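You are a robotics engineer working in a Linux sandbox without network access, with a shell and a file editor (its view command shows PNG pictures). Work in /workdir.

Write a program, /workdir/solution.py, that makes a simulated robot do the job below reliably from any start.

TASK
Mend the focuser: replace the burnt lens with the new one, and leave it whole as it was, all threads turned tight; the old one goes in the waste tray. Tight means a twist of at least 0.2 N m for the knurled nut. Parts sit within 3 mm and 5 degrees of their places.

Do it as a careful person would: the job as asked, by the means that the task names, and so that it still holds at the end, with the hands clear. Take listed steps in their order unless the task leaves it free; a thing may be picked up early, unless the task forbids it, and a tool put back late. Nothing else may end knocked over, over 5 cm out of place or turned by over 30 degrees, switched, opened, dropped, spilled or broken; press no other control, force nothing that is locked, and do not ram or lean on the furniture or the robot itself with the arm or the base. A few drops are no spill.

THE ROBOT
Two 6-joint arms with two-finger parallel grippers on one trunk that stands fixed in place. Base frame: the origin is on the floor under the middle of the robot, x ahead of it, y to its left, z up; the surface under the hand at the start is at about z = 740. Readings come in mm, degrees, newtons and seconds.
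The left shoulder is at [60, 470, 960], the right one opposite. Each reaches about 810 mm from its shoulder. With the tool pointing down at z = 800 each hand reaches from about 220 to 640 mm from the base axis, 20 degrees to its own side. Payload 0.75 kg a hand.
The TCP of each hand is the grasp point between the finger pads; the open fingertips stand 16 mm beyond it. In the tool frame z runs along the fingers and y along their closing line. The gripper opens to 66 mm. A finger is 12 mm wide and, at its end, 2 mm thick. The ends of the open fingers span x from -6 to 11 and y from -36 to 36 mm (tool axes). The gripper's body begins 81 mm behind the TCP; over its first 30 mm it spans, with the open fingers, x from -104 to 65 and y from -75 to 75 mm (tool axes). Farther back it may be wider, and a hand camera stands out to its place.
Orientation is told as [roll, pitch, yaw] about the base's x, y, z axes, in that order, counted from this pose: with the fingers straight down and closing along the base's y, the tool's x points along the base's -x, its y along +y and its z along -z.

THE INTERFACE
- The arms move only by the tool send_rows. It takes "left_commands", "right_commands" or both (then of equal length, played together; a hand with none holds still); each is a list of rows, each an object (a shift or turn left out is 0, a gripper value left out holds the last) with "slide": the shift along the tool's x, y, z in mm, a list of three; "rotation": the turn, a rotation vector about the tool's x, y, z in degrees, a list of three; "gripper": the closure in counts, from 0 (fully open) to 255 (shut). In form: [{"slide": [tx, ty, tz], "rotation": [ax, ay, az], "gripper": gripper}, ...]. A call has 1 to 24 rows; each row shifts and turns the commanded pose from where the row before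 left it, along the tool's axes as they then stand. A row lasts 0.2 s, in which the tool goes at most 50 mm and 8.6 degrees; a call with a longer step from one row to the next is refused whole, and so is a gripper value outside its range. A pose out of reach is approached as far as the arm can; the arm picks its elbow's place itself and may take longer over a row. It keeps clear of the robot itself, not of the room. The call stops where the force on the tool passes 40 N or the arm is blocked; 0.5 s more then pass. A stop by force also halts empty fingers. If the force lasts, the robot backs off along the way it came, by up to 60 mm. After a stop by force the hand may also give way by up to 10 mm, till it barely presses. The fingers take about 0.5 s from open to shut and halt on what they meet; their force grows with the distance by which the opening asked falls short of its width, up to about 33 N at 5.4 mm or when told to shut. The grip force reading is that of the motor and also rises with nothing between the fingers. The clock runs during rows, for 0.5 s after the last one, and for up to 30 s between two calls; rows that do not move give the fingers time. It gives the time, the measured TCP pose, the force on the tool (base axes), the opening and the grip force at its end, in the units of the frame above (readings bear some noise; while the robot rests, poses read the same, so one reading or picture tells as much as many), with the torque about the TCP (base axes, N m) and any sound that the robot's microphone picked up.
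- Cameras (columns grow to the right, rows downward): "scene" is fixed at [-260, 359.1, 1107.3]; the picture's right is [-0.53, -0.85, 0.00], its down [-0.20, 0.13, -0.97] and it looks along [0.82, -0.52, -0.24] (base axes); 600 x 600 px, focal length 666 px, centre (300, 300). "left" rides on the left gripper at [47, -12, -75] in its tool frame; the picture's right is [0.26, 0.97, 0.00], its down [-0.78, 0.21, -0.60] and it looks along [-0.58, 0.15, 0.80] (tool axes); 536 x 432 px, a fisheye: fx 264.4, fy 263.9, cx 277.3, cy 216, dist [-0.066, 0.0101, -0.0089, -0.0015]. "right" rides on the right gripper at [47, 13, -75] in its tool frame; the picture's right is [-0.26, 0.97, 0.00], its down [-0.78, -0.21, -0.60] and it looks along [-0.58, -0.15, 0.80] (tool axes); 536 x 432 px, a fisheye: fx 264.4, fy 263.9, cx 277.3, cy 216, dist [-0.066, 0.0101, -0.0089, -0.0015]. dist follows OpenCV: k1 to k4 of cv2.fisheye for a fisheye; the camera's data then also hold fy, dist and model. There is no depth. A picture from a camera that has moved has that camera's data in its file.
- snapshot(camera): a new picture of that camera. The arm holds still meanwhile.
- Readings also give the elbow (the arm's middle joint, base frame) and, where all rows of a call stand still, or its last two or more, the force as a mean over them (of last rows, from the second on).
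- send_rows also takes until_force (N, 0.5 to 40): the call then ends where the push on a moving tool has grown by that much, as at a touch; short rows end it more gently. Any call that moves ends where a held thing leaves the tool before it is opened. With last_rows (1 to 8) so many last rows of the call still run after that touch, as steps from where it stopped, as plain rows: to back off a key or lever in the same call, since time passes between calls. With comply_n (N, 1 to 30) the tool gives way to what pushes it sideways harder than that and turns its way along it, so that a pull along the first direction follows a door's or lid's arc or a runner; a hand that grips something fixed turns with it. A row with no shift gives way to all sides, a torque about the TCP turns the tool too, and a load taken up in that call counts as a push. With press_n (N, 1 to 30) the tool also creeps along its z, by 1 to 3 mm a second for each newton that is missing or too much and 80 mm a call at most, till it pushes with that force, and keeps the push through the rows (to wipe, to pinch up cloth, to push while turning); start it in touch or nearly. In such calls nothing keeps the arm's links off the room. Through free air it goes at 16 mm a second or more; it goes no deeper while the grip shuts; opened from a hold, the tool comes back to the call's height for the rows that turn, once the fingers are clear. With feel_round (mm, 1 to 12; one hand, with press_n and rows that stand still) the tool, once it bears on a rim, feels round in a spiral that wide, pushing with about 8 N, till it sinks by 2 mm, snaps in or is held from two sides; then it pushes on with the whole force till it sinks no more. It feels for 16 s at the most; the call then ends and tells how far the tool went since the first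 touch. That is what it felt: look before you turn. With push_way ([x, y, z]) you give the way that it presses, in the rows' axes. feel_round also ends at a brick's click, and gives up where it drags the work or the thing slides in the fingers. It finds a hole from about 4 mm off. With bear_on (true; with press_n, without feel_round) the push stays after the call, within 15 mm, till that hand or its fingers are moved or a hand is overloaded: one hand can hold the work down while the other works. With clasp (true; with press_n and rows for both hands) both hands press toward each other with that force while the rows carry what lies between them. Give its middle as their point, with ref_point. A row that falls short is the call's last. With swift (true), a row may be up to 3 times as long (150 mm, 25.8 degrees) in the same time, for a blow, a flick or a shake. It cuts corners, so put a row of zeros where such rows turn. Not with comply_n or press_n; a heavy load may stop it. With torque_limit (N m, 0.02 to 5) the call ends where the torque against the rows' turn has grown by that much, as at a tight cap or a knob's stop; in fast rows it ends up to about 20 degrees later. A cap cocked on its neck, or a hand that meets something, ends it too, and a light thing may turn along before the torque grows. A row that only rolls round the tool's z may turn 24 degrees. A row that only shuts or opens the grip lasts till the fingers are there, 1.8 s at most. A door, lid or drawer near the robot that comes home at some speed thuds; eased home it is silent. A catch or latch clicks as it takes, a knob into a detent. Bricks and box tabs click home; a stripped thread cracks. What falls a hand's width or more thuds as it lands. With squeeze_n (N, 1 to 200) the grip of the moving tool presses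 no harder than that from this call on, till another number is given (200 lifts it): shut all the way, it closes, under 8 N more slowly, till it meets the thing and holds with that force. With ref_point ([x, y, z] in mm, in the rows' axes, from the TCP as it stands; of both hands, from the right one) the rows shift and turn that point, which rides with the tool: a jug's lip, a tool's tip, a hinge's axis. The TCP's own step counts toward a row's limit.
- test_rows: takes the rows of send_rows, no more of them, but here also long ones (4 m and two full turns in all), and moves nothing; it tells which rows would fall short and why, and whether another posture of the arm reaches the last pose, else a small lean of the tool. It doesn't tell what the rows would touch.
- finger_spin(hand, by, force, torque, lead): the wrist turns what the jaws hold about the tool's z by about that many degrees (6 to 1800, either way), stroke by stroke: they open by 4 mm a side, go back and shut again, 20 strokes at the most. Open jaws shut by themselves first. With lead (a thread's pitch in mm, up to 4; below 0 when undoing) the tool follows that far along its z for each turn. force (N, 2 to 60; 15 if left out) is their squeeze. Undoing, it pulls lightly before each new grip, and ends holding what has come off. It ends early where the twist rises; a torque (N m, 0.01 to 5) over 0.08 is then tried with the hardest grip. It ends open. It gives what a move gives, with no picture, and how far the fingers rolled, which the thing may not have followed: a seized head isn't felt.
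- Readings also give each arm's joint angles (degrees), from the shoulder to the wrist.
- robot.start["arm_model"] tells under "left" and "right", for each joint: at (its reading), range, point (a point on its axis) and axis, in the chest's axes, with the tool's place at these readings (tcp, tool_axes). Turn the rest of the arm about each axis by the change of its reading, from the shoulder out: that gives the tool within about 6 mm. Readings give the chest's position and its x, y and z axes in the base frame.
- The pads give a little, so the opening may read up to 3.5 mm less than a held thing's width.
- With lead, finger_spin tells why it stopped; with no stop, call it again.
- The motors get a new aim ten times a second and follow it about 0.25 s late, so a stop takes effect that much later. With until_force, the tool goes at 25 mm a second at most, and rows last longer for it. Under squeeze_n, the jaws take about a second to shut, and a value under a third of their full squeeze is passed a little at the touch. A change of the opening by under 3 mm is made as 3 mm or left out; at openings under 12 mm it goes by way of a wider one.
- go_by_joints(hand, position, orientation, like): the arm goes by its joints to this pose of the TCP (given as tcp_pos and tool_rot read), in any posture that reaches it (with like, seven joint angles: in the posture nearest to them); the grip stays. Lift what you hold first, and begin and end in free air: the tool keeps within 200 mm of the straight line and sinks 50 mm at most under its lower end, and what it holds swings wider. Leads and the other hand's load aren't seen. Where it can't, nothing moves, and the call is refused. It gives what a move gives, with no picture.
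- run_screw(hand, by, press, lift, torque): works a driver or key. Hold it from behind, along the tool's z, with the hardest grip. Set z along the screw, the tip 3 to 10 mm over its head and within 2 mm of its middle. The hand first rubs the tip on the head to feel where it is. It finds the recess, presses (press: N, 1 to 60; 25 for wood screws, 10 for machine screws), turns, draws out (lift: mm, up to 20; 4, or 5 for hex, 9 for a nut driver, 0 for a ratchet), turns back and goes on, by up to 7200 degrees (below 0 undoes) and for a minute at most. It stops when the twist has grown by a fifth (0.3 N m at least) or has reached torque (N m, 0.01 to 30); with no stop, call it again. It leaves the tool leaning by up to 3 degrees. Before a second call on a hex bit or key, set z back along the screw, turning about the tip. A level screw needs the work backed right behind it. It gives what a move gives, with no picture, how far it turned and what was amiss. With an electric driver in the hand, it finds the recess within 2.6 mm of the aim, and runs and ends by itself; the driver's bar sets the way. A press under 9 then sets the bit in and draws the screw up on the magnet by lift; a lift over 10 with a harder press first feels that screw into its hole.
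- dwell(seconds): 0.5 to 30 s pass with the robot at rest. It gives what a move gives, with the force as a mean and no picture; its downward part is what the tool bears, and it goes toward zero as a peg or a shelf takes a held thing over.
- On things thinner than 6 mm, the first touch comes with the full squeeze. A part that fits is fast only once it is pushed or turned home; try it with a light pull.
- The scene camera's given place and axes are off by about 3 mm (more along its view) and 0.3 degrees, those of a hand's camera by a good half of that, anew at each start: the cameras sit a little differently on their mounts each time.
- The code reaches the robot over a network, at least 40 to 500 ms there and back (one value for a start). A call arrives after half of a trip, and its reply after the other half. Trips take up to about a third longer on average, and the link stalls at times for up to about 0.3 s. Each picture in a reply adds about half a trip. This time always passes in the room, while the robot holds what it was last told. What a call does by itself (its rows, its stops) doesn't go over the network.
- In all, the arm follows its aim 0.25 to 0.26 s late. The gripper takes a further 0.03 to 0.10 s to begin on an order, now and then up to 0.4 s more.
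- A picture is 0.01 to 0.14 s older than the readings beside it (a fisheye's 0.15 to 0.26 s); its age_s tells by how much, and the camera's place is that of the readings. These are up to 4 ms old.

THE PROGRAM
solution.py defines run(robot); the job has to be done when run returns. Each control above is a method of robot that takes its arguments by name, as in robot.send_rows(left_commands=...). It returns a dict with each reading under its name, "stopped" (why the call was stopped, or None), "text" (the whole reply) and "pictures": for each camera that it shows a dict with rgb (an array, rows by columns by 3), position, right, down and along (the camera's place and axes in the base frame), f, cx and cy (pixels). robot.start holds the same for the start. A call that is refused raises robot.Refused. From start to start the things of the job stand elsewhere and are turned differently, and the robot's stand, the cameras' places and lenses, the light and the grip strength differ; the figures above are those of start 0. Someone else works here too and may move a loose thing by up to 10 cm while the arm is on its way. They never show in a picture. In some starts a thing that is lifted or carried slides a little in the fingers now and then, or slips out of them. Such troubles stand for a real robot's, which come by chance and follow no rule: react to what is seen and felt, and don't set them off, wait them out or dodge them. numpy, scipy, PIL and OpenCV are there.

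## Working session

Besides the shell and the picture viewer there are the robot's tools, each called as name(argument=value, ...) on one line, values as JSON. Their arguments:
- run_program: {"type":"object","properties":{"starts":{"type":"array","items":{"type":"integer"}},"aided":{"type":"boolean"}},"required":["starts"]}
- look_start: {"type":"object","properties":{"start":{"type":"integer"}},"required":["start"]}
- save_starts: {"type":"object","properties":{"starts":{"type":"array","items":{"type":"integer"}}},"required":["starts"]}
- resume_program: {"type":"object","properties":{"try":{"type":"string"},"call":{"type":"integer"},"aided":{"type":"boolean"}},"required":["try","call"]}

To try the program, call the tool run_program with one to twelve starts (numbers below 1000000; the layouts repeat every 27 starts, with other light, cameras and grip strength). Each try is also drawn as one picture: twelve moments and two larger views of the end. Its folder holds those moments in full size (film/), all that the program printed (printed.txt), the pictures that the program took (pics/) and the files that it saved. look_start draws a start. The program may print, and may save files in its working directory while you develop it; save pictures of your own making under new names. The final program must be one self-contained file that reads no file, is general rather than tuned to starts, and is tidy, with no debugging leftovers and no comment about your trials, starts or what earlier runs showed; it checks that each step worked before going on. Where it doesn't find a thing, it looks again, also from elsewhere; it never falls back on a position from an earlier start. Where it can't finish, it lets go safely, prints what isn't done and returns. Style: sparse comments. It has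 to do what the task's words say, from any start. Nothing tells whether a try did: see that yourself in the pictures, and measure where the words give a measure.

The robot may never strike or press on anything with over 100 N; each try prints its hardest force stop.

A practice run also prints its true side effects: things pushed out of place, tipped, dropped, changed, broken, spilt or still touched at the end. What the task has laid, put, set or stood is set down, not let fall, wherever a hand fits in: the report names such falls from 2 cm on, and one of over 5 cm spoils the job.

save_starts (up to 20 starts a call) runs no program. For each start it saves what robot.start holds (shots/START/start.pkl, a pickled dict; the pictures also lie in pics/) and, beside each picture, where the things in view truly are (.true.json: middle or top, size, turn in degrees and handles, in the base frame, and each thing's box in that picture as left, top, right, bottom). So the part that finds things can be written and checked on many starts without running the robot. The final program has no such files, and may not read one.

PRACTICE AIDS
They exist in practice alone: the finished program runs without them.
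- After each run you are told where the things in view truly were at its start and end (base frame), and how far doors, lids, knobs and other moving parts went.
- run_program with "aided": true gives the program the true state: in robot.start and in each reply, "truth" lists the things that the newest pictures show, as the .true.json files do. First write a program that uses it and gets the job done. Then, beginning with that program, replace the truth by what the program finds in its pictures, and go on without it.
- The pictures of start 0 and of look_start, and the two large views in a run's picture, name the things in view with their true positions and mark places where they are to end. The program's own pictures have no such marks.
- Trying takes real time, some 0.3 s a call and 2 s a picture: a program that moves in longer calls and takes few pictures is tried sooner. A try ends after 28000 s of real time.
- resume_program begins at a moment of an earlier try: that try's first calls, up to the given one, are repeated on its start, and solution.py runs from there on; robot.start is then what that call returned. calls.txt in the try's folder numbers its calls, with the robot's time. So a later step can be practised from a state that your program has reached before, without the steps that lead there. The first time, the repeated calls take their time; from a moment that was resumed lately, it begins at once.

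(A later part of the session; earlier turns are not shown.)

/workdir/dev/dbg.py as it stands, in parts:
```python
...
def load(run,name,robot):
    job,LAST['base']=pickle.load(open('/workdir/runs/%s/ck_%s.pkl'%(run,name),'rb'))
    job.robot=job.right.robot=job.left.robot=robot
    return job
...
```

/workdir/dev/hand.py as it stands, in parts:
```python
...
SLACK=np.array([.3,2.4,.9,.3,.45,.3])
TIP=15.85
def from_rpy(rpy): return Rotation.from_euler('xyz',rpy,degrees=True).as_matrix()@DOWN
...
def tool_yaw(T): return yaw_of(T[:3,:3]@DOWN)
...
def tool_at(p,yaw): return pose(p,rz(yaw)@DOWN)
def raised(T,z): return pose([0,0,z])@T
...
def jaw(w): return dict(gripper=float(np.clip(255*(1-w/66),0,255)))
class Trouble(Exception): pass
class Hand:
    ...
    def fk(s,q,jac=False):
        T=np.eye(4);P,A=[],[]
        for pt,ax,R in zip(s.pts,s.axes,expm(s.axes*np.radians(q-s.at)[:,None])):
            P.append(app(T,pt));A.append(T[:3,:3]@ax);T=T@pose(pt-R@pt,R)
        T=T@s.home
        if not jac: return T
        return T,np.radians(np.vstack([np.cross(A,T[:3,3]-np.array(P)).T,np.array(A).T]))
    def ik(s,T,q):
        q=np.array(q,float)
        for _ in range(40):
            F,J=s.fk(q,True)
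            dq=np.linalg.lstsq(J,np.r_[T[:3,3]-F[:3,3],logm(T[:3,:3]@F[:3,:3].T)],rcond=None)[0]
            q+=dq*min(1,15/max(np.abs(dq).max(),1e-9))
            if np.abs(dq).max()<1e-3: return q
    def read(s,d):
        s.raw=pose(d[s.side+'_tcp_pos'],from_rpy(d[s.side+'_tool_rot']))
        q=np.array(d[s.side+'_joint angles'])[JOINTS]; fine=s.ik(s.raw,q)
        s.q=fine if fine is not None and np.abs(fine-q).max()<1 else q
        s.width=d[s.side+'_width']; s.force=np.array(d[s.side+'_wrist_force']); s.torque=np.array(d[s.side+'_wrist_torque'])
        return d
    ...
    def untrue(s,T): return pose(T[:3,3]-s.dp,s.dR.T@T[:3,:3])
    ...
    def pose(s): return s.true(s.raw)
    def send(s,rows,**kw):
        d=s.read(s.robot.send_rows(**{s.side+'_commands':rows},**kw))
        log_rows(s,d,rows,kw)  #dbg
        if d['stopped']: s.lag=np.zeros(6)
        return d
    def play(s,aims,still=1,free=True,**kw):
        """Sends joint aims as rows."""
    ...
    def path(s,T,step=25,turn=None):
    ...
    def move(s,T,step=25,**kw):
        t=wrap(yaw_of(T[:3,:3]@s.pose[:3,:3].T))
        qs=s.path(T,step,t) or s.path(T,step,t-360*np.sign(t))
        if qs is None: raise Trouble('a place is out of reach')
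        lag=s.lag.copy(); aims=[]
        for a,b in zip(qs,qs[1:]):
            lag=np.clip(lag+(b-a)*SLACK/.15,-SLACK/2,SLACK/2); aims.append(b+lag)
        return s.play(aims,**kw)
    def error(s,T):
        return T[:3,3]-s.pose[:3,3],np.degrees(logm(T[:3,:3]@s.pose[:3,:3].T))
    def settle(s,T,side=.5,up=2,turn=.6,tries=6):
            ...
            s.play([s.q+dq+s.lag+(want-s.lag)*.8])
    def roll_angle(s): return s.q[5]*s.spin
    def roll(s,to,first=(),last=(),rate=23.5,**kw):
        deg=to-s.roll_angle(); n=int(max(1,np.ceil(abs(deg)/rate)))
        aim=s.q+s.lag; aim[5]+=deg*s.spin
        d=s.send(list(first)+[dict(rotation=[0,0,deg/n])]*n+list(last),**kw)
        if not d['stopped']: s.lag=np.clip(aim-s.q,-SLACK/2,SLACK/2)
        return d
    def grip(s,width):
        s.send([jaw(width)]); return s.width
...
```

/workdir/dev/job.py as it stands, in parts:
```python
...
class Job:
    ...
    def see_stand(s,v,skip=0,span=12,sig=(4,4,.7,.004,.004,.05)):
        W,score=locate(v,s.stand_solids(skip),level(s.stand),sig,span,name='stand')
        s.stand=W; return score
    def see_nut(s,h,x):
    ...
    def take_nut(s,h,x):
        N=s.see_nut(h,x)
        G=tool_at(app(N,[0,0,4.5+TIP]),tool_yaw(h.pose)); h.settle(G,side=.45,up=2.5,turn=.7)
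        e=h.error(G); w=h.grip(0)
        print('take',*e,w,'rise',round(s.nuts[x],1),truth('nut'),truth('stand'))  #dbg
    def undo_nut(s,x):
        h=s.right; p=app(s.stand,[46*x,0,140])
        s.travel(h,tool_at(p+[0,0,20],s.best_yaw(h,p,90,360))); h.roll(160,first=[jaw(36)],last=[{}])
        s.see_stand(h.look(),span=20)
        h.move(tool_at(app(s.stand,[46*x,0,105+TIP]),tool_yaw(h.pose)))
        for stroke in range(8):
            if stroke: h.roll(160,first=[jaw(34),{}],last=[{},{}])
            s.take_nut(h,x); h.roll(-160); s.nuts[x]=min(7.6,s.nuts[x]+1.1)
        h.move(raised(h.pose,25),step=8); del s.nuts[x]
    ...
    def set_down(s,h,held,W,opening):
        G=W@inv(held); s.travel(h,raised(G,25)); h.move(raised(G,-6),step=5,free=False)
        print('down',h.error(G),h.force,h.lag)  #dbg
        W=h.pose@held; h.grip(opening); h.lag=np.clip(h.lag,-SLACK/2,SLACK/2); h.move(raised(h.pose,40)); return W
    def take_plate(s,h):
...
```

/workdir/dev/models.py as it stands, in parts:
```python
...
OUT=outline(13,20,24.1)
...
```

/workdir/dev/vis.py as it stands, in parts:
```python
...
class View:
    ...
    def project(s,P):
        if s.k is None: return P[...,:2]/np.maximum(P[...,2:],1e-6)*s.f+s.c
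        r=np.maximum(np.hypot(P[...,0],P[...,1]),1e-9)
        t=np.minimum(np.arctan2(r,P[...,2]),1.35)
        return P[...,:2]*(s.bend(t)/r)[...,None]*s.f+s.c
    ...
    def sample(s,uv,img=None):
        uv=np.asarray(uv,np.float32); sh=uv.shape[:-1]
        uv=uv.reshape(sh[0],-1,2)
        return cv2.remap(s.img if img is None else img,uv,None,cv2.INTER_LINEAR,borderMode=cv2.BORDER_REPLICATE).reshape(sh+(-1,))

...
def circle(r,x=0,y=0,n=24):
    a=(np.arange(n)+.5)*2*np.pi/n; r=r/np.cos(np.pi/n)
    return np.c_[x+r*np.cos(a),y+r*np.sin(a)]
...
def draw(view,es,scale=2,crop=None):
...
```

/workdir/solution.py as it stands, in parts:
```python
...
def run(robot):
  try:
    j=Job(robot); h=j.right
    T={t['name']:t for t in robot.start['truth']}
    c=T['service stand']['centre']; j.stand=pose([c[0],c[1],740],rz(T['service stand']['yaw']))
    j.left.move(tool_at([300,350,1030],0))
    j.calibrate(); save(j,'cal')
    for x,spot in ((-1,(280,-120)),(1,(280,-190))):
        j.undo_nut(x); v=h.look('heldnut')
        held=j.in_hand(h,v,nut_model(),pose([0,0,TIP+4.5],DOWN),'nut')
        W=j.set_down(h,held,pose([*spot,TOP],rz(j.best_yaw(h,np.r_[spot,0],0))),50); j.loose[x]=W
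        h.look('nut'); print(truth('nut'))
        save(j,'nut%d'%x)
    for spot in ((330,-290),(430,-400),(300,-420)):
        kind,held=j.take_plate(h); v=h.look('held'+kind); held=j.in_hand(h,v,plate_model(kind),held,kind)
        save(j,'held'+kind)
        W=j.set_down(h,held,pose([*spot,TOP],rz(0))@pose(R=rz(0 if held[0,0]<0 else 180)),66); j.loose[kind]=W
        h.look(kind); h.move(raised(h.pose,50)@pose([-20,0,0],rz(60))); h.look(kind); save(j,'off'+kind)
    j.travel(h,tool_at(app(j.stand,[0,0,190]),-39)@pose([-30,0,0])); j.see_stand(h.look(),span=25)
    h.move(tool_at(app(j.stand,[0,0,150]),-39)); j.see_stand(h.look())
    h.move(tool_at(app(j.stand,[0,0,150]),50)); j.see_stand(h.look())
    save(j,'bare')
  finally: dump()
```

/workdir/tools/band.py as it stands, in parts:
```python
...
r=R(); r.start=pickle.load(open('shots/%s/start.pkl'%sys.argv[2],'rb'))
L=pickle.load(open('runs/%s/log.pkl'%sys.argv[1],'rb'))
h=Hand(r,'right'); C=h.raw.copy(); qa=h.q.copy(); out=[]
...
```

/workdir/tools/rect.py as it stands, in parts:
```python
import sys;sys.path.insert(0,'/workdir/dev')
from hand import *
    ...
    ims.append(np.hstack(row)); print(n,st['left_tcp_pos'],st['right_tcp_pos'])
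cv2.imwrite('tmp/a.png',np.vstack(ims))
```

```bash
cd /workdir; head -85 runs/011_start7/printed.txt | cut -c1-230; cat > tools/fits.py <<'E'
import sys;sys.path.insert(0,'/workdir/dev')
from hand import *
# usage: fits.py run cols scale n n n...   (a-b ranges allowed)
L=pickle.load(open('runs/%s/log.pkl'%sys.argv[1],'rb')); cols=int(sys.argv[2]); sc=float(sys.argv[3])
ns=[]; crop=None; raw=False
for a in sys.argv[4:]:
    if a=='raw': raw=True
    elif ',' in a: crop=[int(x) for x in a.split(',')]
    else: ns+=list(range(int(a.split('-')[0]),int(a.split('-')[-1])+1))
looks={l[4]['n']:l for l in L if l[0]=='look'}; ims=[]
for n in ns:
    if n not in looks: continue
    fs=[l for l in L if l[0]=='fit' and l[1]==n]
    im=draw(View(looks[n][3]),[] if raw else [f[5] for f in fs],sc,crop).copy()
    cv2.putText(im,'%d %s '%(n,looks[n][2])+' '.join('%s %.2f'%(f[2],f[4]) for f in fs[:4]),(4,14),0,.5,(0,0,255),1); ims.append(im)
while len(ims)%cols: ims.append(ims[0]*0)
cv2.imwrite('tmp/a.png',np.vstack([np.hstack(ims[i:i+cols]) for i in range(0,len(ims),cols)]))
E
```

```text
  see 0 stand 0.89 [ 495.72 -216.3   738.11] -39.9 tilt [-2.95  2.21] moved [11.72 -4.3  -1.89]
  see 1 stand 0.85 [ 495.07 -220.18  737.7 ] -39.4 tilt [-2.78  2.67] moved [-0.64 -3.87 -0.41]
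  see 2 stand 0.78 [ 493.81 -218.2   740.  ] -39.4 tilt [-2.74  2.3 ] moved [-1.27  1.98  2.31]
calibrated [2.38 2.83 0.55 0.02 0.26] [   1.72  485.09 -209.94  -39.03] [-0.1   1.79 -0.44 -0.15  0.47 -1.55  0.5  -1.37  0.82 -0.35  0.3   0.74 -0.4  -0.43 -0.38  0.41 -0.87  0.82  0.07  0.92  0.19]
SAVED cal call 8 clock 18.9
  see 3 stand 0.82 [ 486.02 -208.29  740.72] -38.8 tilt [-0.33 -0.27] moved [0.92 1.65 0.72]
  see 4 stand 0.76 [ 485.4  -208.16  740.5 ] -38.6 tilt [-0.34 -0.28] moved [-0.62  0.13 -0.22]
  see 4 nut 0.67 [ 448.77 -180.26  839.61] -38.6 tilt [-0.34 -0.28] moved [-0.07 -0.27 -0.82]
take [ 0.36 -0.06 -0.36] [ 0.05 -0.08  0.2 ] 23.4 rise 0.0 [([448.0, -183.0, 847.0], -39.0, 0), ([520.0, -241.0, 847.0], -39.0, 0)] [([484.0, -212.0, 797.0], -39.0, 0)]
  see 5 stand 0.73 [ 485.44 -208.2   740.77] -38.6 tilt [-0.27 -0.25] moved [ 0.04 -0.04  0.27]
  see 5 nut 0.59 [ 448.91 -180.2   841.15] -38.6 tilt [-0.27 -0.25] moved [-0.09 -0.24 -0.66]
take [0.32 0.32 0.18] [ 0.04  0.06 -0.01] 23.4 rise 0.4 [([448.0, -183.0, 848.0], -86.0, 0), ([520.0, -241.0, 847.0], -39.0, 0)] [([484.0, -212.0, 797.0], -39.0, 0)]
  see 6 stand 0.71 [ 485.38 -207.9   740.95] -38.4 tilt [-0.28 -0.31] moved [-0.06  0.3   0.18]
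  see 6 nut 0.59 [ 448.74 -180.14  842.06] -38.4 tilt [-0.28 -0.31] moved [-0.09 -0.25 -0.4 ]
take [-0.26 -0.05 -0.31] [ 0.07 -0.07  0.2 ] 23.4 rise 1.1 [([448.0, -183.0, 849.0], -126.0, 0), ([520.0, -241.0, 847.0], -39.0, 0)] [([484.0, -212.0, 797.0], -39.0, 0)]
  see 7 stand 0.7 [ 485.51 -208.25  741.53] -38.5 tilt [-0.25 -0.23] moved [ 0.13 -0.35  0.58]
  see 7 nut 0.64 [ 448.89 -180.27  843.57] -38.5 tilt [-0.25 -0.23] moved [-0.18 -0.26 -0.15]
take [ 0.3   0.15 -1.6 ] [ 0.2  -0.02  0.16] 23.1 rise 2.1 [([449.0, -183.0, 850.0], -169.0, 0), ([520.0, -241.0, 847.0], -39.0, 0)] [([484.0, -212.0, 797.0], -39.0, 0)]
  see 8 stand 0.74 [ 485.52 -208.21  741.51] -38.4 tilt [-0.22 -0.26] moved [ 0.01  0.03 -0.02]
  see 8 nut 0.71 [ 448.99 -180.35  844.54] -38.4 tilt [-0.22 -0.26] moved [-0.11 -0.27 -0.15]
take [-0.19 -0.24 -2.23] [-0.07  0.12 -0.09] 23.4 rise 3.0 [([448.0, -183.0, 851.0], 150.0, 0), ([520.0, -241.0, 847.0], -39.0, 0)] [([484.0, -212.0, 797.0], -39.0, 0)]
  see 9 stand 0.71 [ 485.57 -208.15  741.9 ] -38.4 tilt [-0.21 -0.23] moved [0.06 0.06 0.39]
  see 9 nut 0.65 [ 449.03 -180.2   845.88] -38.4 tilt [-0.21 -0.23] moved [-0.13 -0.22 -0.14]
take [0.25 0.02 2.11] [ 0.29 -0.07  0.3 ] 22.8 rise 4.0 [([448.0, -183.0, 852.0], 108.0, 0), ([520.0, -241.0, 847.0], -39.0, 0)] [([484.0, -212.0, 797.0], -39.0, 0)]
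  see 10 stand 0.73 [ 485.66 -208.16  742.1 ] -38.4 tilt [-0.21 -0.16] moved [ 0.08 -0.01  0.19]
  see 10 nut 0.54 [ 449.1  -180.09  846.96] -38.4 tilt [-0.21 -0.16] moved [-0.13 -0.23 -0.18]
take [ 0.32 -0.05 -0.91] [ 0.14 -0.1   0.09] 23.4 rise 4.9 [([448.0, -183.0, 853.0], 65.0, 0), ([520.0, -241.0, 847.0], -39.0, 0)] [([484.0, -212.0, 797.0], -39.0, 0)]
  see 11 stand 0.74 [ 485.71 -208.11  741.91] -38.5 tilt [-0.22 -0.28] moved [ 0.05  0.05 -0.19]
  see 11 nut 0.77 [ 449.18 -180.21  847.58] -38.5 tilt [-0.22 -0.28] moved [-0.14 -0.24 -0.36]
take [ 0.1  -0.11 -2.19] [ 0.   -0.14 -0.22] 23.4 rise 5.7 [([449.0, -183.0, 854.0], 24.0, 0), ([520.0, -241.0, 847.0], -39.0, 0)] [([484.0, -212.0, 797.0], -39.0, 0)]
  see 12 nut 0.82 [ 446.29 -181.31  870.95] -159.7 tilt [1.51 0.1 ] moved [-0.49  0.14 -2.12]
  in hand [-0.38 -0.31 22.47] [-0.63 -0.71  0.03]
down (array([1.3 , 0.17, 1.66]), array([0.16, 0.07, 0.06])) [-3.9 -6.7 22.9] [-0.06  1.85  0.33  0.3  -0.88 -0.37]
[([279.0, -122.0, 747.0], 135.0, 0), ([520.0, -241.0, 847.0], -39.0, 0)]
SAVED nut-1 call 77 clock 131.1
  see 14 stand 0.8 [ 485.01 -209.3   741.46] -39.2 tilt [ 0.05 -0.02] moved [-0.7  -1.19 -0.45]
  see 15 stand 0.71 [ 483.94 -209.54  740.66] -38.4 tilt [ 0.06 -0.03] moved [-1.07 -0.24 -0.8 ]
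  see 15 nut 0.65 [ 519.94 -238.34  840.05] -38.4 tilt [ 0.06 -0.03] moved [-0.15 -0.18 -0.55]
take [ 0.36 -0.15  1.49] [ 0.03 -0.68  0.19] 23.4 rise 0.0 [([279.0, -122.0, 747.0], 135.0, 0), ([520.0, -241.0, 847.0], -39.0, 0)] [([484.0, -212.0, 797.0], -39.0, 0)]
  see 16 stand 0.15 [ 484.2  -209.12  740.82] -38.6 tilt [ 0.03 -0.09] moved [0.26 0.42 0.16]
  see 16 nut 0.16 [ 520.26 -237.9   841.42] -38.6 tilt [ 0.03 -0.09] moved [ 0.05  0.07 -0.43]
take [-0.03  0.27 -0.94] [ 0.06 -0.17 -0.16] 0.0 rise 0.7 [([279.0, -122.0, 747.0], 135.0, 0), ([543.0, -216.0, 848.0], -64.0, 0)] [([501.0, -197.0, 797.0], -25.0, 0)]
  see 17 stand 0.05 [ 482.77 -218.2   740.79] -38.9 tilt [-0.03 -0.01] moved [-1.43 -9.08 -0.03]
  see 17 nut 0.0 [ 518.54 -247.07  842.57] -38.9 tilt [-0.03 -0.01] moved [0. 0. 0.]
take [0.33 0.13 0.4 ] [ 0.69 -0.69  0.21] 0.0 rise 1.8 [([279.0, -122.0, 747.0], 135.0, 0), ([543.0, -216.0, 848.0], 27.0, 0)] [([501.0, -197.0, 797.0], -25.0, 0)]
  see 18 stand 0.08 [ 486.12 -226.47  740.75] -38.2 tilt [-0.02  0.03] moved [ 3.35 -8.27 -0.04]
  see 18 nut 0.0 [ 522.24 -254.85  843.65] -38.2 tilt [-0.02  0.03] moved [0. 0. 0.]
take [0.33 0.06 0.18] [ 0.22 -0.05 -0.04] 0.0 rise 2.9 [([279.0, -122.0, 747.0], 135.0, 0), ([543.0, -216.0, 848.0], 27.0, 0)] [([501.0, -197.0, 797.0], -25.0, 0)]
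  see 19 stand 0.08 [ 488.94 -227.4   740.75] -39.5 tilt [ 0.01 -0.03] moved [ 2.81 -0.93  0.  ]
  see 19 nut 0.0 [ 524.45 -256.72  844.7 ] -39.5 tilt [ 0.01 -0.03] moved [0. 0. 0.]
take [ 0.56 -0.13  0.63] [-0.13 -0.14  0.01] 0.0 rise 4.0 [([279.0, -122.0, 747.0], 135.0, 0), ([543.0, -216.0, 848.0], 27.0, 0)] [([501.0, -197.0, 797.0], -25.0, 0)]
  see 20 stand 0.09 [ 494.16 -234.45  740.52] -39.2 tilt [ 0.03 -0.04] moved [ 5.22 -7.05 -0.23]
  see 20 nut 0.0 [ 529.86 -263.59  845.56] -39.2 tilt [ 0.03 -0.04] moved [ 0. -0.  0.]
take [ 0.27  0.09 -1.41] [-0.25  0.35 -0.05] 0.0 rise 5.1 [([279.0, -122.0, 747.0], 135.0, 0), ([543.0, -216.0, 848.0], 27.0, 0)] [([501.0, -197.0, 797.0], -25.0, 0)]
  see 21 stand 0.06 [ 492.96 -243.96  740.71] -41.8 tilt [-0.05 -0.04] moved [-1.2  -9.52  0.19]
  see 21 nut 0.0 [ 527.14 -274.72  846.9 ] -41.8 tilt [-0.05 -0.04] moved [0. 0. 0.]
take [-0.07 -1.13 -0.77] [ 0.   -0.13  0.04] 0.0 rise 6.2 [([279.0, -122.0, 747.0], 135.0, 0), ([543.0, -216.0, 848.0], 27.0, 0)] [([501.0, -197.0, 797.0], -25.0, 0)]
  see 22 stand 0.05 [ 487.69 -255.67  740.91] -43.1 tilt [-0.08 -0.05] moved [ -5.27 -11.7    0.2 ]
  see 22 nut 0.0 [ 521.16 -287.16  848.2 ] -43.1 tilt [-0.08 -0.05] moved [0. 0. 0.]
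take [-0.07  0.43  0.43] [ 0.12 -0.92 -0.03] 0.0 rise 7.3 [([279.0, -122.0, 747.0], 135.0, 0), ([543.0, -216.0, 848.0], 27.0, 0)] [([501.0, -197.0, 797.0], -25.0, 0)]
  see 23 nut 0.0 [ 519.65 -288.21  873.27] -175.2 tilt [0.43 0.04] moved [-0.  0.  0.]
  in hand [-0.    0.   20.35] [ 0.  0. -0.]
down (array([1.6 , 2.2 , 4.13]), array([ 0.65, -0.05,  0.31])) [-6.6 -8.  15.5] [-0.33  1.57 -0.    0.37 -1.01 -0.7 ]
   ! 158 ['stopped in row 1 (right hand): the force on the tool passed its limit at 67 N (the readings are from after the stop); the commanded pose is now the measured one']
[([279.0, -122.0, 747.0], 135.0, 0), ([543.0, -216.0, 848.0], 27.0, 0)]
SAVED nut1 call 160 clock 258.5
  see 25 stand 0.15 [ 462.48 -253.05  740.72] -43.4 tilt [-0.   -0.01] moved [-25.21   2.62  -0.19]
  see 26 stand 0.15 [ 463.04 -251.54  740.27] -43.3 tilt [ 0.08 -0.06] moved [ 0.56  1.51 -0.45]
  see 27 stand 0.17 [ 463.95 -252.33  739.63] -42.6 tilt [ 0.13 -0.04] moved [ 0.9  -0.79 -0.64]
plate (array([-0.29, -0.34, -1.34]), array([-0.31,  0.29, -0.07])) 0.0
  lift [-1.5 -0.7 13.9] [-1.  -0.2 -3.6] [([501.0, -197.0, 797.0], -25.0, 0)]
  lift [-0.3  0.  29.8] [-1.3 -0.6 -4.6] [([501.0, -197.0, 797.0], -25.0, 0)]
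  lift [-0.4  0.1 46.7] [-0.8 -0.6 -3.6] [([501.0, -197.0, 797.0], -25.0, 0)]
  see 28 white 0.02 [ 463.82 -251.9   874.35] -42.7 tilt [ 0.3  -0.29] moved [0.12 0.3  0.  ]
  in hand [ 3.99 -1.81 20.55] [-0.03 -0.01 -0.07]
SAVED heldwhite call 179 clock 278.6
down (array([1.57, 1.33, 2.88]), array([ 0.53, -0.04, -0.23])) [-8.7 -7.7 30.9] [-0.07  1.84 -0.17  0.52 -1.05 -0.4 ]
   ! 184 ['stopped in row 1 (right hand): the force on the tool passed its limit at 59 N (the readings are from after the stop); the commanded pose is now the measured one']
SAVED offwhite call 188 clock 290.5
  see 31 stand 0.15 [ 462.72 -252.56  739.63] -43.2 tilt [-0.  0.] moved [-1.23 -0.23  0.01]
  see 32 stand 0.16 [ 464.21 -251.52  739.5 ] -43.5 tilt [0.02 0.  ] moved [ 1.49  1.03 -0.14]
  see 33 stand 0.14 [ 464.44 -250.26  739.49] -44.0 tilt [ 0. -0.] moved [ 0.23  1.26 -0.01]
   ! 201 ['stopped in row 2 (right hand): the force on the tool passed its limit at 40 N (the readings are from after the stop); the commanded pose is now the measured one']
plate (array([-1.3 ,  1.95, -6.18]), array([-0.36,  0.51,  0.26])) 0.0
  lift [-1.1 -0.8 14.4] [-0.7  0.4 -4.3] [([501.0, -197.0, 797.0], -25.0, 0)]
```

```bash
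cd /workdir; cat > tools/calls.py <<'E'
import sys;sys.path.insert(0,'/workdir/dev')
from hand import *
L=[l for l in pickle.load(open('runs/%s/log.pkl'%sys.argv[1],'rb')) if l[0] in('rows','look','call')]
base=int(sys.argv[5]) if len(sys.argv)>5 else 0
for i in range(int(sys.argv[2]),min(len(L)+base,int(sys.argv[3]))+1):
    l=L[i-1-base]
    if l[0]=='look': print(i,'look',l[4]['n']); continue
    d=l[2]; s=l[1]; tr=[(t['centre'],t['yaw'],t['tilt']) for t in d.get('truth',[]) if any(k in t['name'] for k in sys.argv[4].split(',')) and 'centre' in t]
    print(i,d['clock'],len(l[4]),d[s+'_tcp_pos'],d[s+'_tool_rot'],d[s+'_width'],d[s+'_wrist_force'],d[s+'_wrist_torque'][2],d['stopped'] or '',tr)
E
python3 tools/calls.py 011_start7 84 96 stand,nut; python3 tools/fits.py 011_start7 3 1 12-17
```

```text
84 look 15
85 142.8 2 [519.6, -238.2, 857.2] [3.2, -0.4, -131.3] 36.0 [-2.8, -2.2, 0.8] 0.0  [([484.0, -212.0, 797.0], -39.0, 0), ([279.0, -122.0, 747.0], 135.0, 0), ([520.0, -241.0, 847.0], -39.0, 0)]
86 143.8 1 [520.3, -238.9, 856.9] [3.4, -0.4, -131.3] 23.4 [3.5, 1.1, 6.3] 0.0  [([484.0, -212.0, 797.0], -39.0, 0), ([279.0, -122.0, 747.0], 135.0, 0), ([520.0, -241.0, 847.0], -39.0, 0)]
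87 147.2 14 [520.2, -238.5, 857.7] [3.0, 2.1, -171.4] 23.4 [-2.2, -1.8, 10.7] 0.0  [([484.0, -212.0, 797.0], -39.0, 0), ([279.0, -122.0, 747.0], 135.0, 0), ([520.0, -241.0, 848.0], -79.0, 0)]
88 151.5 18 [523.6, -256.8, 854.7] [4.1, -2.3, -130.0] 33.0 [-8.6, -13.9, 5.2] 0.29  [([493.0, -207.0, 797.0], -33.0, 0), ([279.0, -122.0, 747.0], 135.0, 0), ([531.0, -232.0, 848.0], -72.0, 0)]
89 look 16
90 152.7 2 [518.5, -228.9, 857.9] [2.6, 0.5, -130.0] 33.7 [-1.4, -0.6, -2.3] 0.05  [([501.0, -197.0, 797.0], -25.0, 0), ([279.0, -122.0, 747.0], 135.0, 0), ([543.0, -216.0, 848.0], -64.0, 0)]
91 153.6 2 [518.1, -226.8, 858.7] [3.2, 0.5, -129.5] 33.7 [6.2, 3.3, -2.0] -0.04  [([501.0, -197.0, 797.0], -25.0, 0), ([279.0, -122.0, 747.0], 135.0, 0), ([543.0, -216.0, 848.0], -64.0, 0)]
92 154.6 2 [520.7, -236.5, 859.7] [3.6, -0.3, -130.1] 33.7 [7.2, 4.5, -2.1] -0.02  [([501.0, -197.0, 797.0], -25.0, 0), ([279.0, -122.0, 747.0], 135.0, 0), ([543.0, -216.0, 848.0], -64.0, 0)]
93 155.6 2 [519.3, -237.9, 860.6] [3.5, -0.4, -130.1] 33.7 [8.9, 4.9, -1.6] -0.03  [([501.0, -197.0, 797.0], -25.0, 0), ([279.0, -122.0, 747.0], 135.0, 0), ([543.0, -216.0, 848.0], -64.0, 0)]
94 156.5 2 [520.0, -239.3, 860.8] [3.7, -0.4, -129.6] 33.7 [6.7, 4.3, -1.4] -0.07  [([501.0, -197.0, 797.0], -25.0, 0), ([279.0, -122.0, 747.0], 135.0, 0), ([543.0, -216.0, 848.0], -64.0, 0)]
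95 157.5 2 [520.3, -238.2, 861.0] [3.6, -0.2, -129.7] 33.7 [6.7, 3.7, -1.4] 0.03  [([501.0, -197.0, 797.0], -25.0, 0), ([279.0, -122.0, 747.0], 135.0, 0), ([543.0, -216.0, 848.0], -64.0, 0)]
96 158.5 1 [520.8, -237.9, 860.3] [3.8, 0.2, -129.7] 0.0 [0.5, -0.5, -2.1] 0.05  [([501.0, -197.0, 797.0], -25.0, 0), ([279.0, -122.0, 747.0], 135.0, 0), ([543.0, -216.0, 848.0], -64.0, 0)]
```

View /workdir/tmp/a.png

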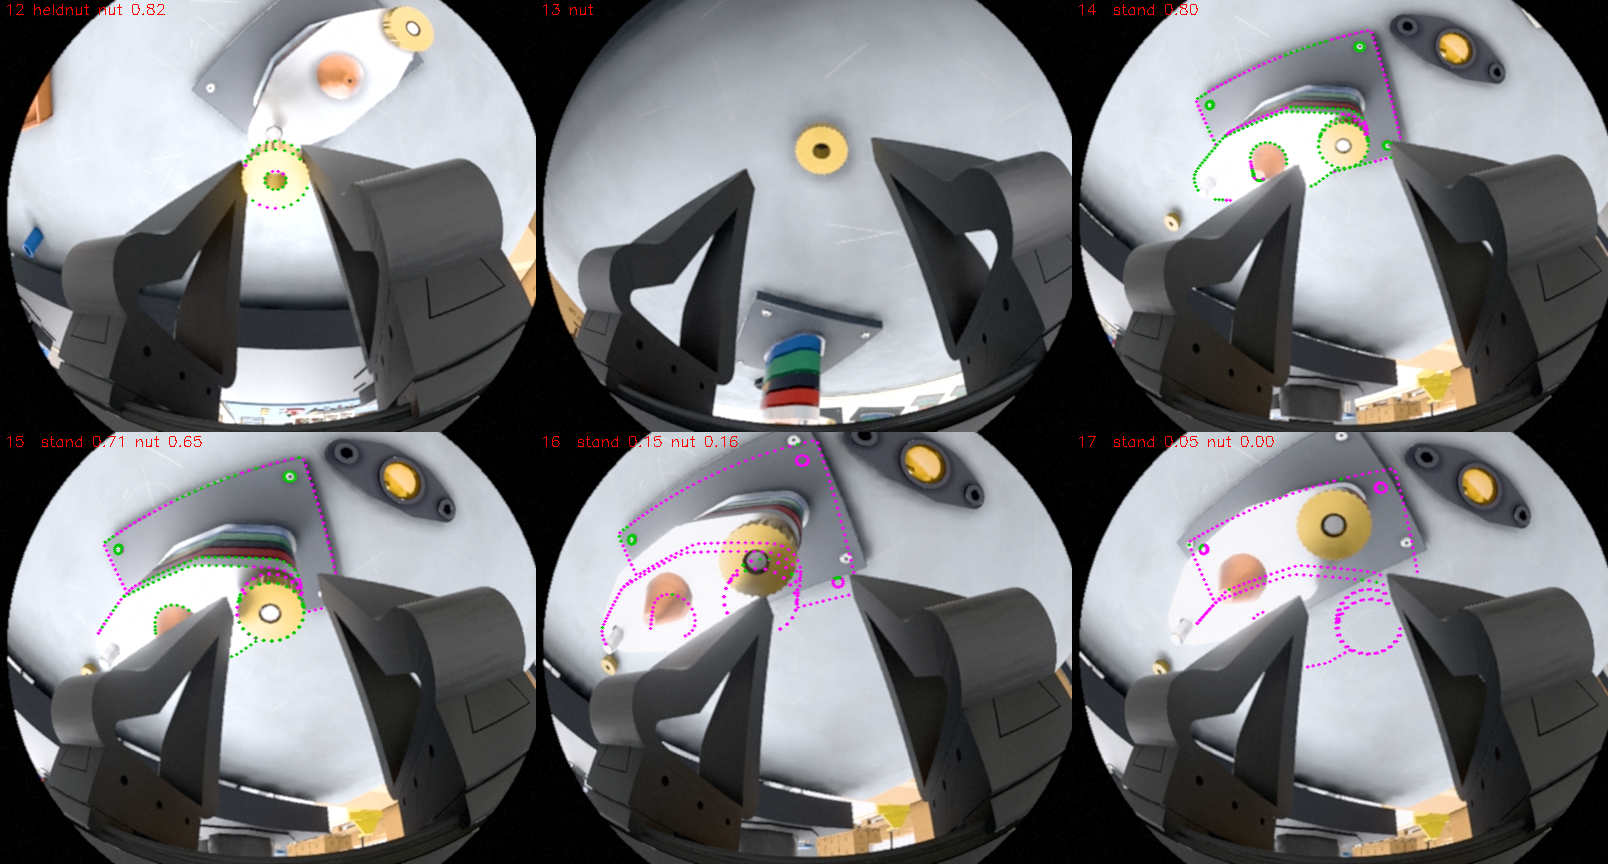

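```bash
cd /workdir; python3 - <<'E'
s=open('dev/hand.py').read()
s=s.replace("if d['stopped']: s.lag=np.zeros(6)\n        return d\n    def play","if d['stopped']: s.lag=REST.copy()\n        return d\n    def play")
s=s.replace("TIP=15.85","REST=np.array([0,.8,0,0,0,0])\nTIP=15.85")
s=s.replace("    def roll_angle(s)",'''    def lower(s,T,step=3.,short=2.5):
        """Feels down the vertical through T in small steps. Tells whether it met something above T."""
        z=s.pose[2,3]; q=s.ik(s.untrue(raised(T,z-T[2,3])),s.q); trim=s.lag.copy()
        while z>T[2,3]+.01:
            z=max(z-step,T[2,3]); A=raised(T,z-T[2,3]); goal=s.ik(s.untrue(A),q)
            if goal is None: raise Trouble('a place is out of reach')
            trim=np.where(np.abs(goal-q)*SLACK>.1,np.sign(goal-q)*np.maximum(SLACK/2,trim*np.sign(goal-q)),trim); q=goal
            d=s.play([q+trim],free=False); dp,dr=s.error(A)
            print('    lower',round(z-T[2,3],1),dp,dr,s.force)  #dbg
            if d['stopped'] or dp[2]<-short: return True
            if dp[2]>0: z-=dp[2]; trim+=np.linalg.solve(s.fk(q,True)[1],[0,0,dp[2],0,0,0]); q=s.ik(s.untrue(raised(T,z-T[2,3])),q)
            trim+=.5*np.linalg.solve(s.fk(q,True)[1],np.r_[dp[:2],0,np.radians(dr)])
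        s.lag=np.clip(s.lag,-SLACK/2,SLACK/2)
        return False
    def relax(s):
        """Takes the push off without lifting."""
        s.play([s.q+np.clip(s.lag,-SLACK/4,SLACK/4)],still=0)
    def roll_angle(s)''')
open('dev/hand.py','w').write(s)
s=open('dev/job.py').read()
s=s.replace("G=tool_at(app(N,[0,0,4.5+TIP]),tool_yaw(h.pose)); h.settle(G,side=.45,up=2.5,turn=.7)","G=tool_at(app(N,[0,0,max(5,8.5-s.nuts[x])+TIP]),tool_yaw(h.pose)); h.settle(G,side=.45,up=2,turn=.7)")
s=s.replace("[46*x,0,105+TIP]","[46*x,0,110+TIP]")
s=s.replace("if stroke: h.roll(160,first=[jaw(34),{}],last=[{},{}])","if stroke: h.grip(34); h.roll(160,last=[{},{}],torque_limit=.15)")
s=s.replace("h.move(raised(G,-6),step=5,free=False)","h.move(raised(G,6),step=6); h.lower(raised(G,-10))")
s=s.replace("W=h.pose@held; h.grip(opening); h.lag=np.clip(h.lag,-SLACK/2,SLACK/2);","W=h.pose@held; h.relax(); h.grip(opening);")
s=s.replace("        s.stand=W; return score","        if score<.35: raise Trouble('the stand is lost from sight')\n        s.stand=W; return score")
open('dev/job.py','w').write(s)
s=open('solution.py').read()
a=s.index("    j=Job"); b=s.index("    for x,spot")
s=s[:a]+"    j=load('011_start7','nut-1',robot); h=j.right\n"+s[b:].replace("(-1,(280,-120)),(1,(280,-190))","(1,(280,-190)),")
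open('solution.py','w').write(s)
E
```

```text
(no output)
```

resume_program(try="011_start7", call=77, aided=true)

```text
start 7: the program ran to its end; ended at 359 s after 179 calls; force stops 0; side effects: none; picture: runs/012_start7/film.png
truly, at the start (base frame, mm): service stand middle [484.0, -212.0, 797.0], turned -39.0 degrees; collimator middle [484.0, -212.0, 766.0], turned -39.0 degrees; spacer block middle [484.0, -212.0, 785.0], turned -39.0 degrees; lens middle [623.0, -283.0, 748.0], turned -72.0 degrees; cover glass middle [484.0, -212.0, 820.0], turned -39.0 degrees; nozzle plate middle [484.0, -212.0, 843.0], turned -39.0 degrees; knurled nut middle [448.0, -183.0, 847.0], turned -39.0 degrees; knurled nut middle [520.0, -241.0, 847.0], turned -39.0 degrees; burnt lens middle [484.0, -212.0, 804.0], turned -39.0 degrees; waste tray top [510.0, 180.0, 744.0], turned -90.0 degrees; waste tray middle [510.0, 180.0, 755.0], turned -90.0 degrees; cylinder barrel middle [245.0, 240.0, 765.0], turned -81.0 degrees
truly, at the end (base frame, mm): service stand middle [484.0, -212.0, 797.0], turned -39.0 degrees; collimator middle [484.0, -212.0, 766.0], turned -39.0 degrees; spacer block middle [484.0, -212.0, 785.0], turned -39.0 degrees; lens middle [623.0, -283.0, 748.0], turned -72.0 degrees; cover glass middle [431.0, -403.0, 748.0], turned -1.0 degrees; nozzle plate middle [331.0, -292.0, 755.0], turned -2.0 degrees; knurled nut middle [279.0, -122.0, 747.0], turned 135.0 degrees; knurled nut middle [280.0, -192.0, 747.0], turned 163.0 degrees; burnt lens middle [303.0, -422.0, 748.0], turned -2.0 degrees; waste tray top [510.0, 180.0, 744.0], turned -90.0 degrees; cylinder barrel middle [245.0, 240.0, 765.0], turned -81.0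 degrees; leaflet middle [838.0, -130.0, 873.0], turned -93.0 degrees; waste tray middle [510.0, 180.0, 755.0], turned -90.0 degrees
9 stand 0.87 [ 484.66 -209.48  739.81] -38.3 tilt [ 0.02 -0.28] moved [-0.55 -0.61 -0.39]
plate (array([ 0.45, -0.09,  1.34]), array([ 0.36, -0.02, -0.19])) 47.2
  lift [-0.7 -0.3 13. ] [ 1.4  0.9 -5.2] [([484.0, -212.0, 797.0], -39.0, 0)]
  lift [-0.1 -0.8 28.4] [-0.1  0.6 -5.4] [([484.0, -212.0, 797.0], -39.0, 0)]
  lift [ 0.1 -0.7 45.3] [-0.6 -0.2 -5. ] [([484.0, -212.0, 797.0], -39.0, 0)]
  lift [ 0.3 -0.4 60.3] [-0.6 -0.8 -5.2] [([484.0, -212.0, 797.0], -39.0, 0)]
  see 20 red 0.88 [ 485.38 -210.23  872.58] -38.6 tilt [-0.48 -0.9 ] moved [0.4  0.02 0.47]
  in hand [ 2.76  0.09 16.83] [ 0.9  -0.01 -0.  ]
SAVED heldred call 209 clock 305.3
    lower 12.0 [-0.15  1.11 -1.1 ] [ 0.31 -0.01 -0.17] [-6.2 -2.1  7.2]
    lower 9.0 [-1.05  0.71 -4.2 ] [ 0.3   0.2  -0.26] [-6.3 -3.  11.1]
down (array([-1.05,  0.71, -3.18]), array([ 0.3 ,  0.2 , -0.26])) [-6.3 -3.  11.1] [ 0.12  1.79 -0.35  0.62 -0.86 -0.09]
SAVED offred call 221 clock 319.3
  see 23 stand 0.9 [ 485.11 -209.14  740.37] -39.0 tilt [0.07 0.03] moved [0.45 0.33 0.56]
  see 24 stand 0.86 [ 484.89 -208.7   740.18] -38.9 tilt [-0.14 -0.05] moved [-0.22  0.44 -0.18]
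  see 25 stand 0.78 [ 484.64 -209.7   740.13] -38.3 tilt [ 0.   -0.07] moved [-0.25 -1.   -0.06]
plate (array([-0.1 , -0.35,  0.66]), array([ 0.26, -0.2 ,  0.4 ])) 47.2
  lift [-0.8 -0.3 11.9] [-0.2 -0.6 -6.3] [([484.0, -212.0, 797.0], -39.0, 0)]
  lift [-0.4 -0.4 29.6] [-1.6 -1.1 -4.9] [([484.0, -212.0, 797.0], -39.0, 0)]
  lift [-0.2 -0.4 45. ] [-0.4 -0.2 -5.4] [([484.0, -212.0, 797.0], -39.0, 0)]
  lift [-0.2  0.1 60.1] [-0.4 -0.7 -4.7] [([484.0, -212.0, 797.0], -39.0, 0)]
  lift [ 0.   0.4 75.5] [-0.9 -0.1 -5.8] [([484.0, -212.0, 797.0], -39.0, 0)]
  see 26 black 0.81 [ 484.57 -209.45  871.4 ] -37.8 tilt [-0.22  0.65] moved [ 0.01 -0.02 -0.24]
  in hand [ 2.87 -0.11 18.02] [-0.15 -0.72  0.21]
SAVED heldblack call 237 clock 336.2
    lower 11.4 [-0.15 -0.25 -0.4 ] [0.13 0.   0.08] [-5.7 -0.9  8.7]
    lower 8.4 [-2.45 -0.55 -3.3 ] [ 0.12  0.62 -0.19] [-6.6 -2.5 19.5]
down (array([-2.45, -0.55, -1.73]), array([ 0.12,  0.62, -0.19])) [-6.6 -2.5 19.5] [-0.15  1.91 -0.32  0.72 -0.56 -0.76]
SAVED offblack call 249 clock 350.3
  see 29 stand 0.94 [ 485.77 -209.23  739.97] -39.0 tilt [-0.   -0.07] moved [ 1.13  0.46 -0.16]
  see 30 stand 0.93 [ 485.17 -209.02  739.9 ] -38.8 tilt [-0.03 -0.14] moved [-0.59  0.21 -0.07]
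  see 31 stand 0.77 [ 484.76 -208.61  740.19] -38.7 tilt [-0.01 -0.05] moved [-0.42  0.41  0.29]
SAVED bare call 256 clock 359.4
```

```bash
cd /workdir; python3 tools/fits.py 012_start7 3 1.05 raw 14 15 16 17 20 21 23 26 27 28 29 30
```

```text
(no output)
```

View /workdir/tmp/a.png

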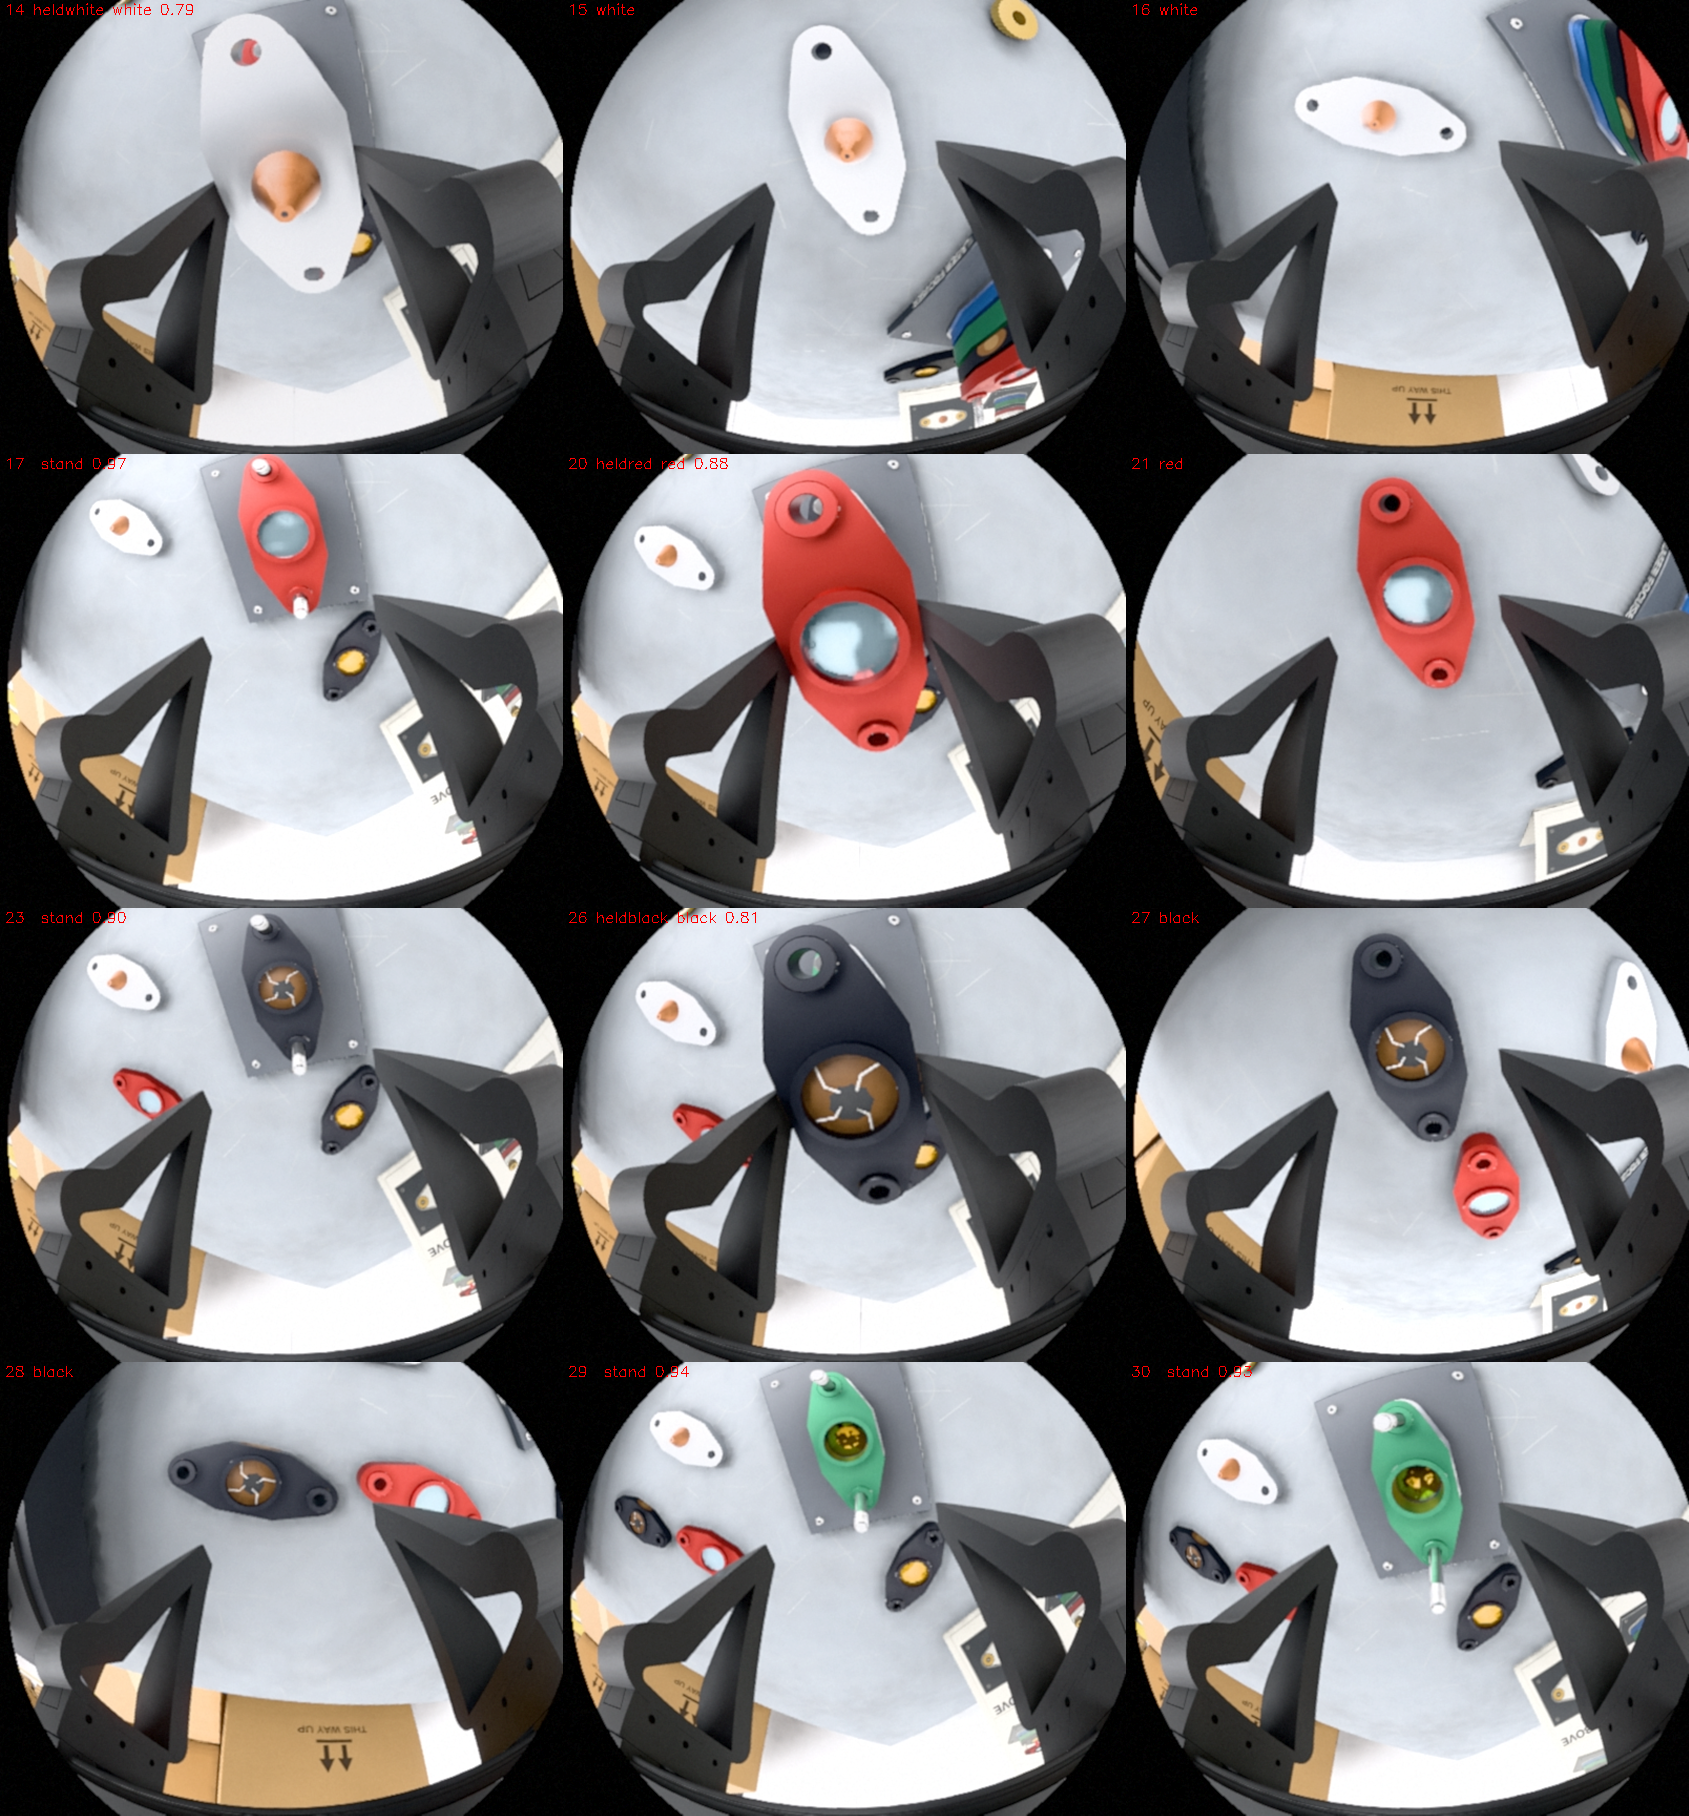

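```bash
cd /workdir; cat > tools/flat.py <<'E'
import sys;sys.path.insert(0,'/workdir/dev')
from hand import *
# flat.py run  n:z[:fit index] ...
L=pickle.load(open('runs/%s/log.pkl'%sys.argv[1],'rb')); looks={l[4]['n']:l for l in L if l[0]=='look'}; ims=[]
for a in sys.argv[2:]:
    a=a.split(':'); n,z=int(a[0]),float(a[1]); l=looks[n]; i=l[4]; W=[f for f in L if f[0]=='fit' and f[1]==n][int(a[2]) if len(a)>2 else 0][3]
    C=pose(i['raw'][:3,3]+i['dp'],i['dR']@i['raw'][:3,:3])@i['mount']; v=View(l[3]); k=6
    Y,X=np.mgrid[-27*k:27*k,-62*k:62*k]/k; im=v.sample(v.project(app(inv(C)@W,np.stack([X,-Y,X*0+z],-1))),v.rgb)[:,:,::-1].copy()
    im=(255*(im/255.)**.7).astype(np.uint8)
    for cx,rs in ((0,(15,18,20)),(46,(3,4,8)),(-46,(3,4,8))):
        for r in rs:
            for t in np.arange(0,360,15): cv2.circle(im,(int(round((62+cx+r*np.cos(np.radians(t)))*k)),int(round((27+r*np.sin(np.radians(t)))*k))),1,(0,255,0),-1)
    for p in OUT: cv2.circle(im,(int(round((62+p[0])*k)),int(round((27-p[1])*k))),1,(255,0,255),-1)
    ims.append(im)
while len(ims)%2: ims.append(ims[0]*0)
cv2.imwrite('tmp/a.png',np.vstack([np.hstack(ims[i:i+2]) for i in range(0,len(ims),2)]))
E
python3 tools/flat.py 012_start7 14:12 20:12 20:16 26:16 30:56 30:113.5 31:113.5 24:113.5
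```

```text
(no output)
```

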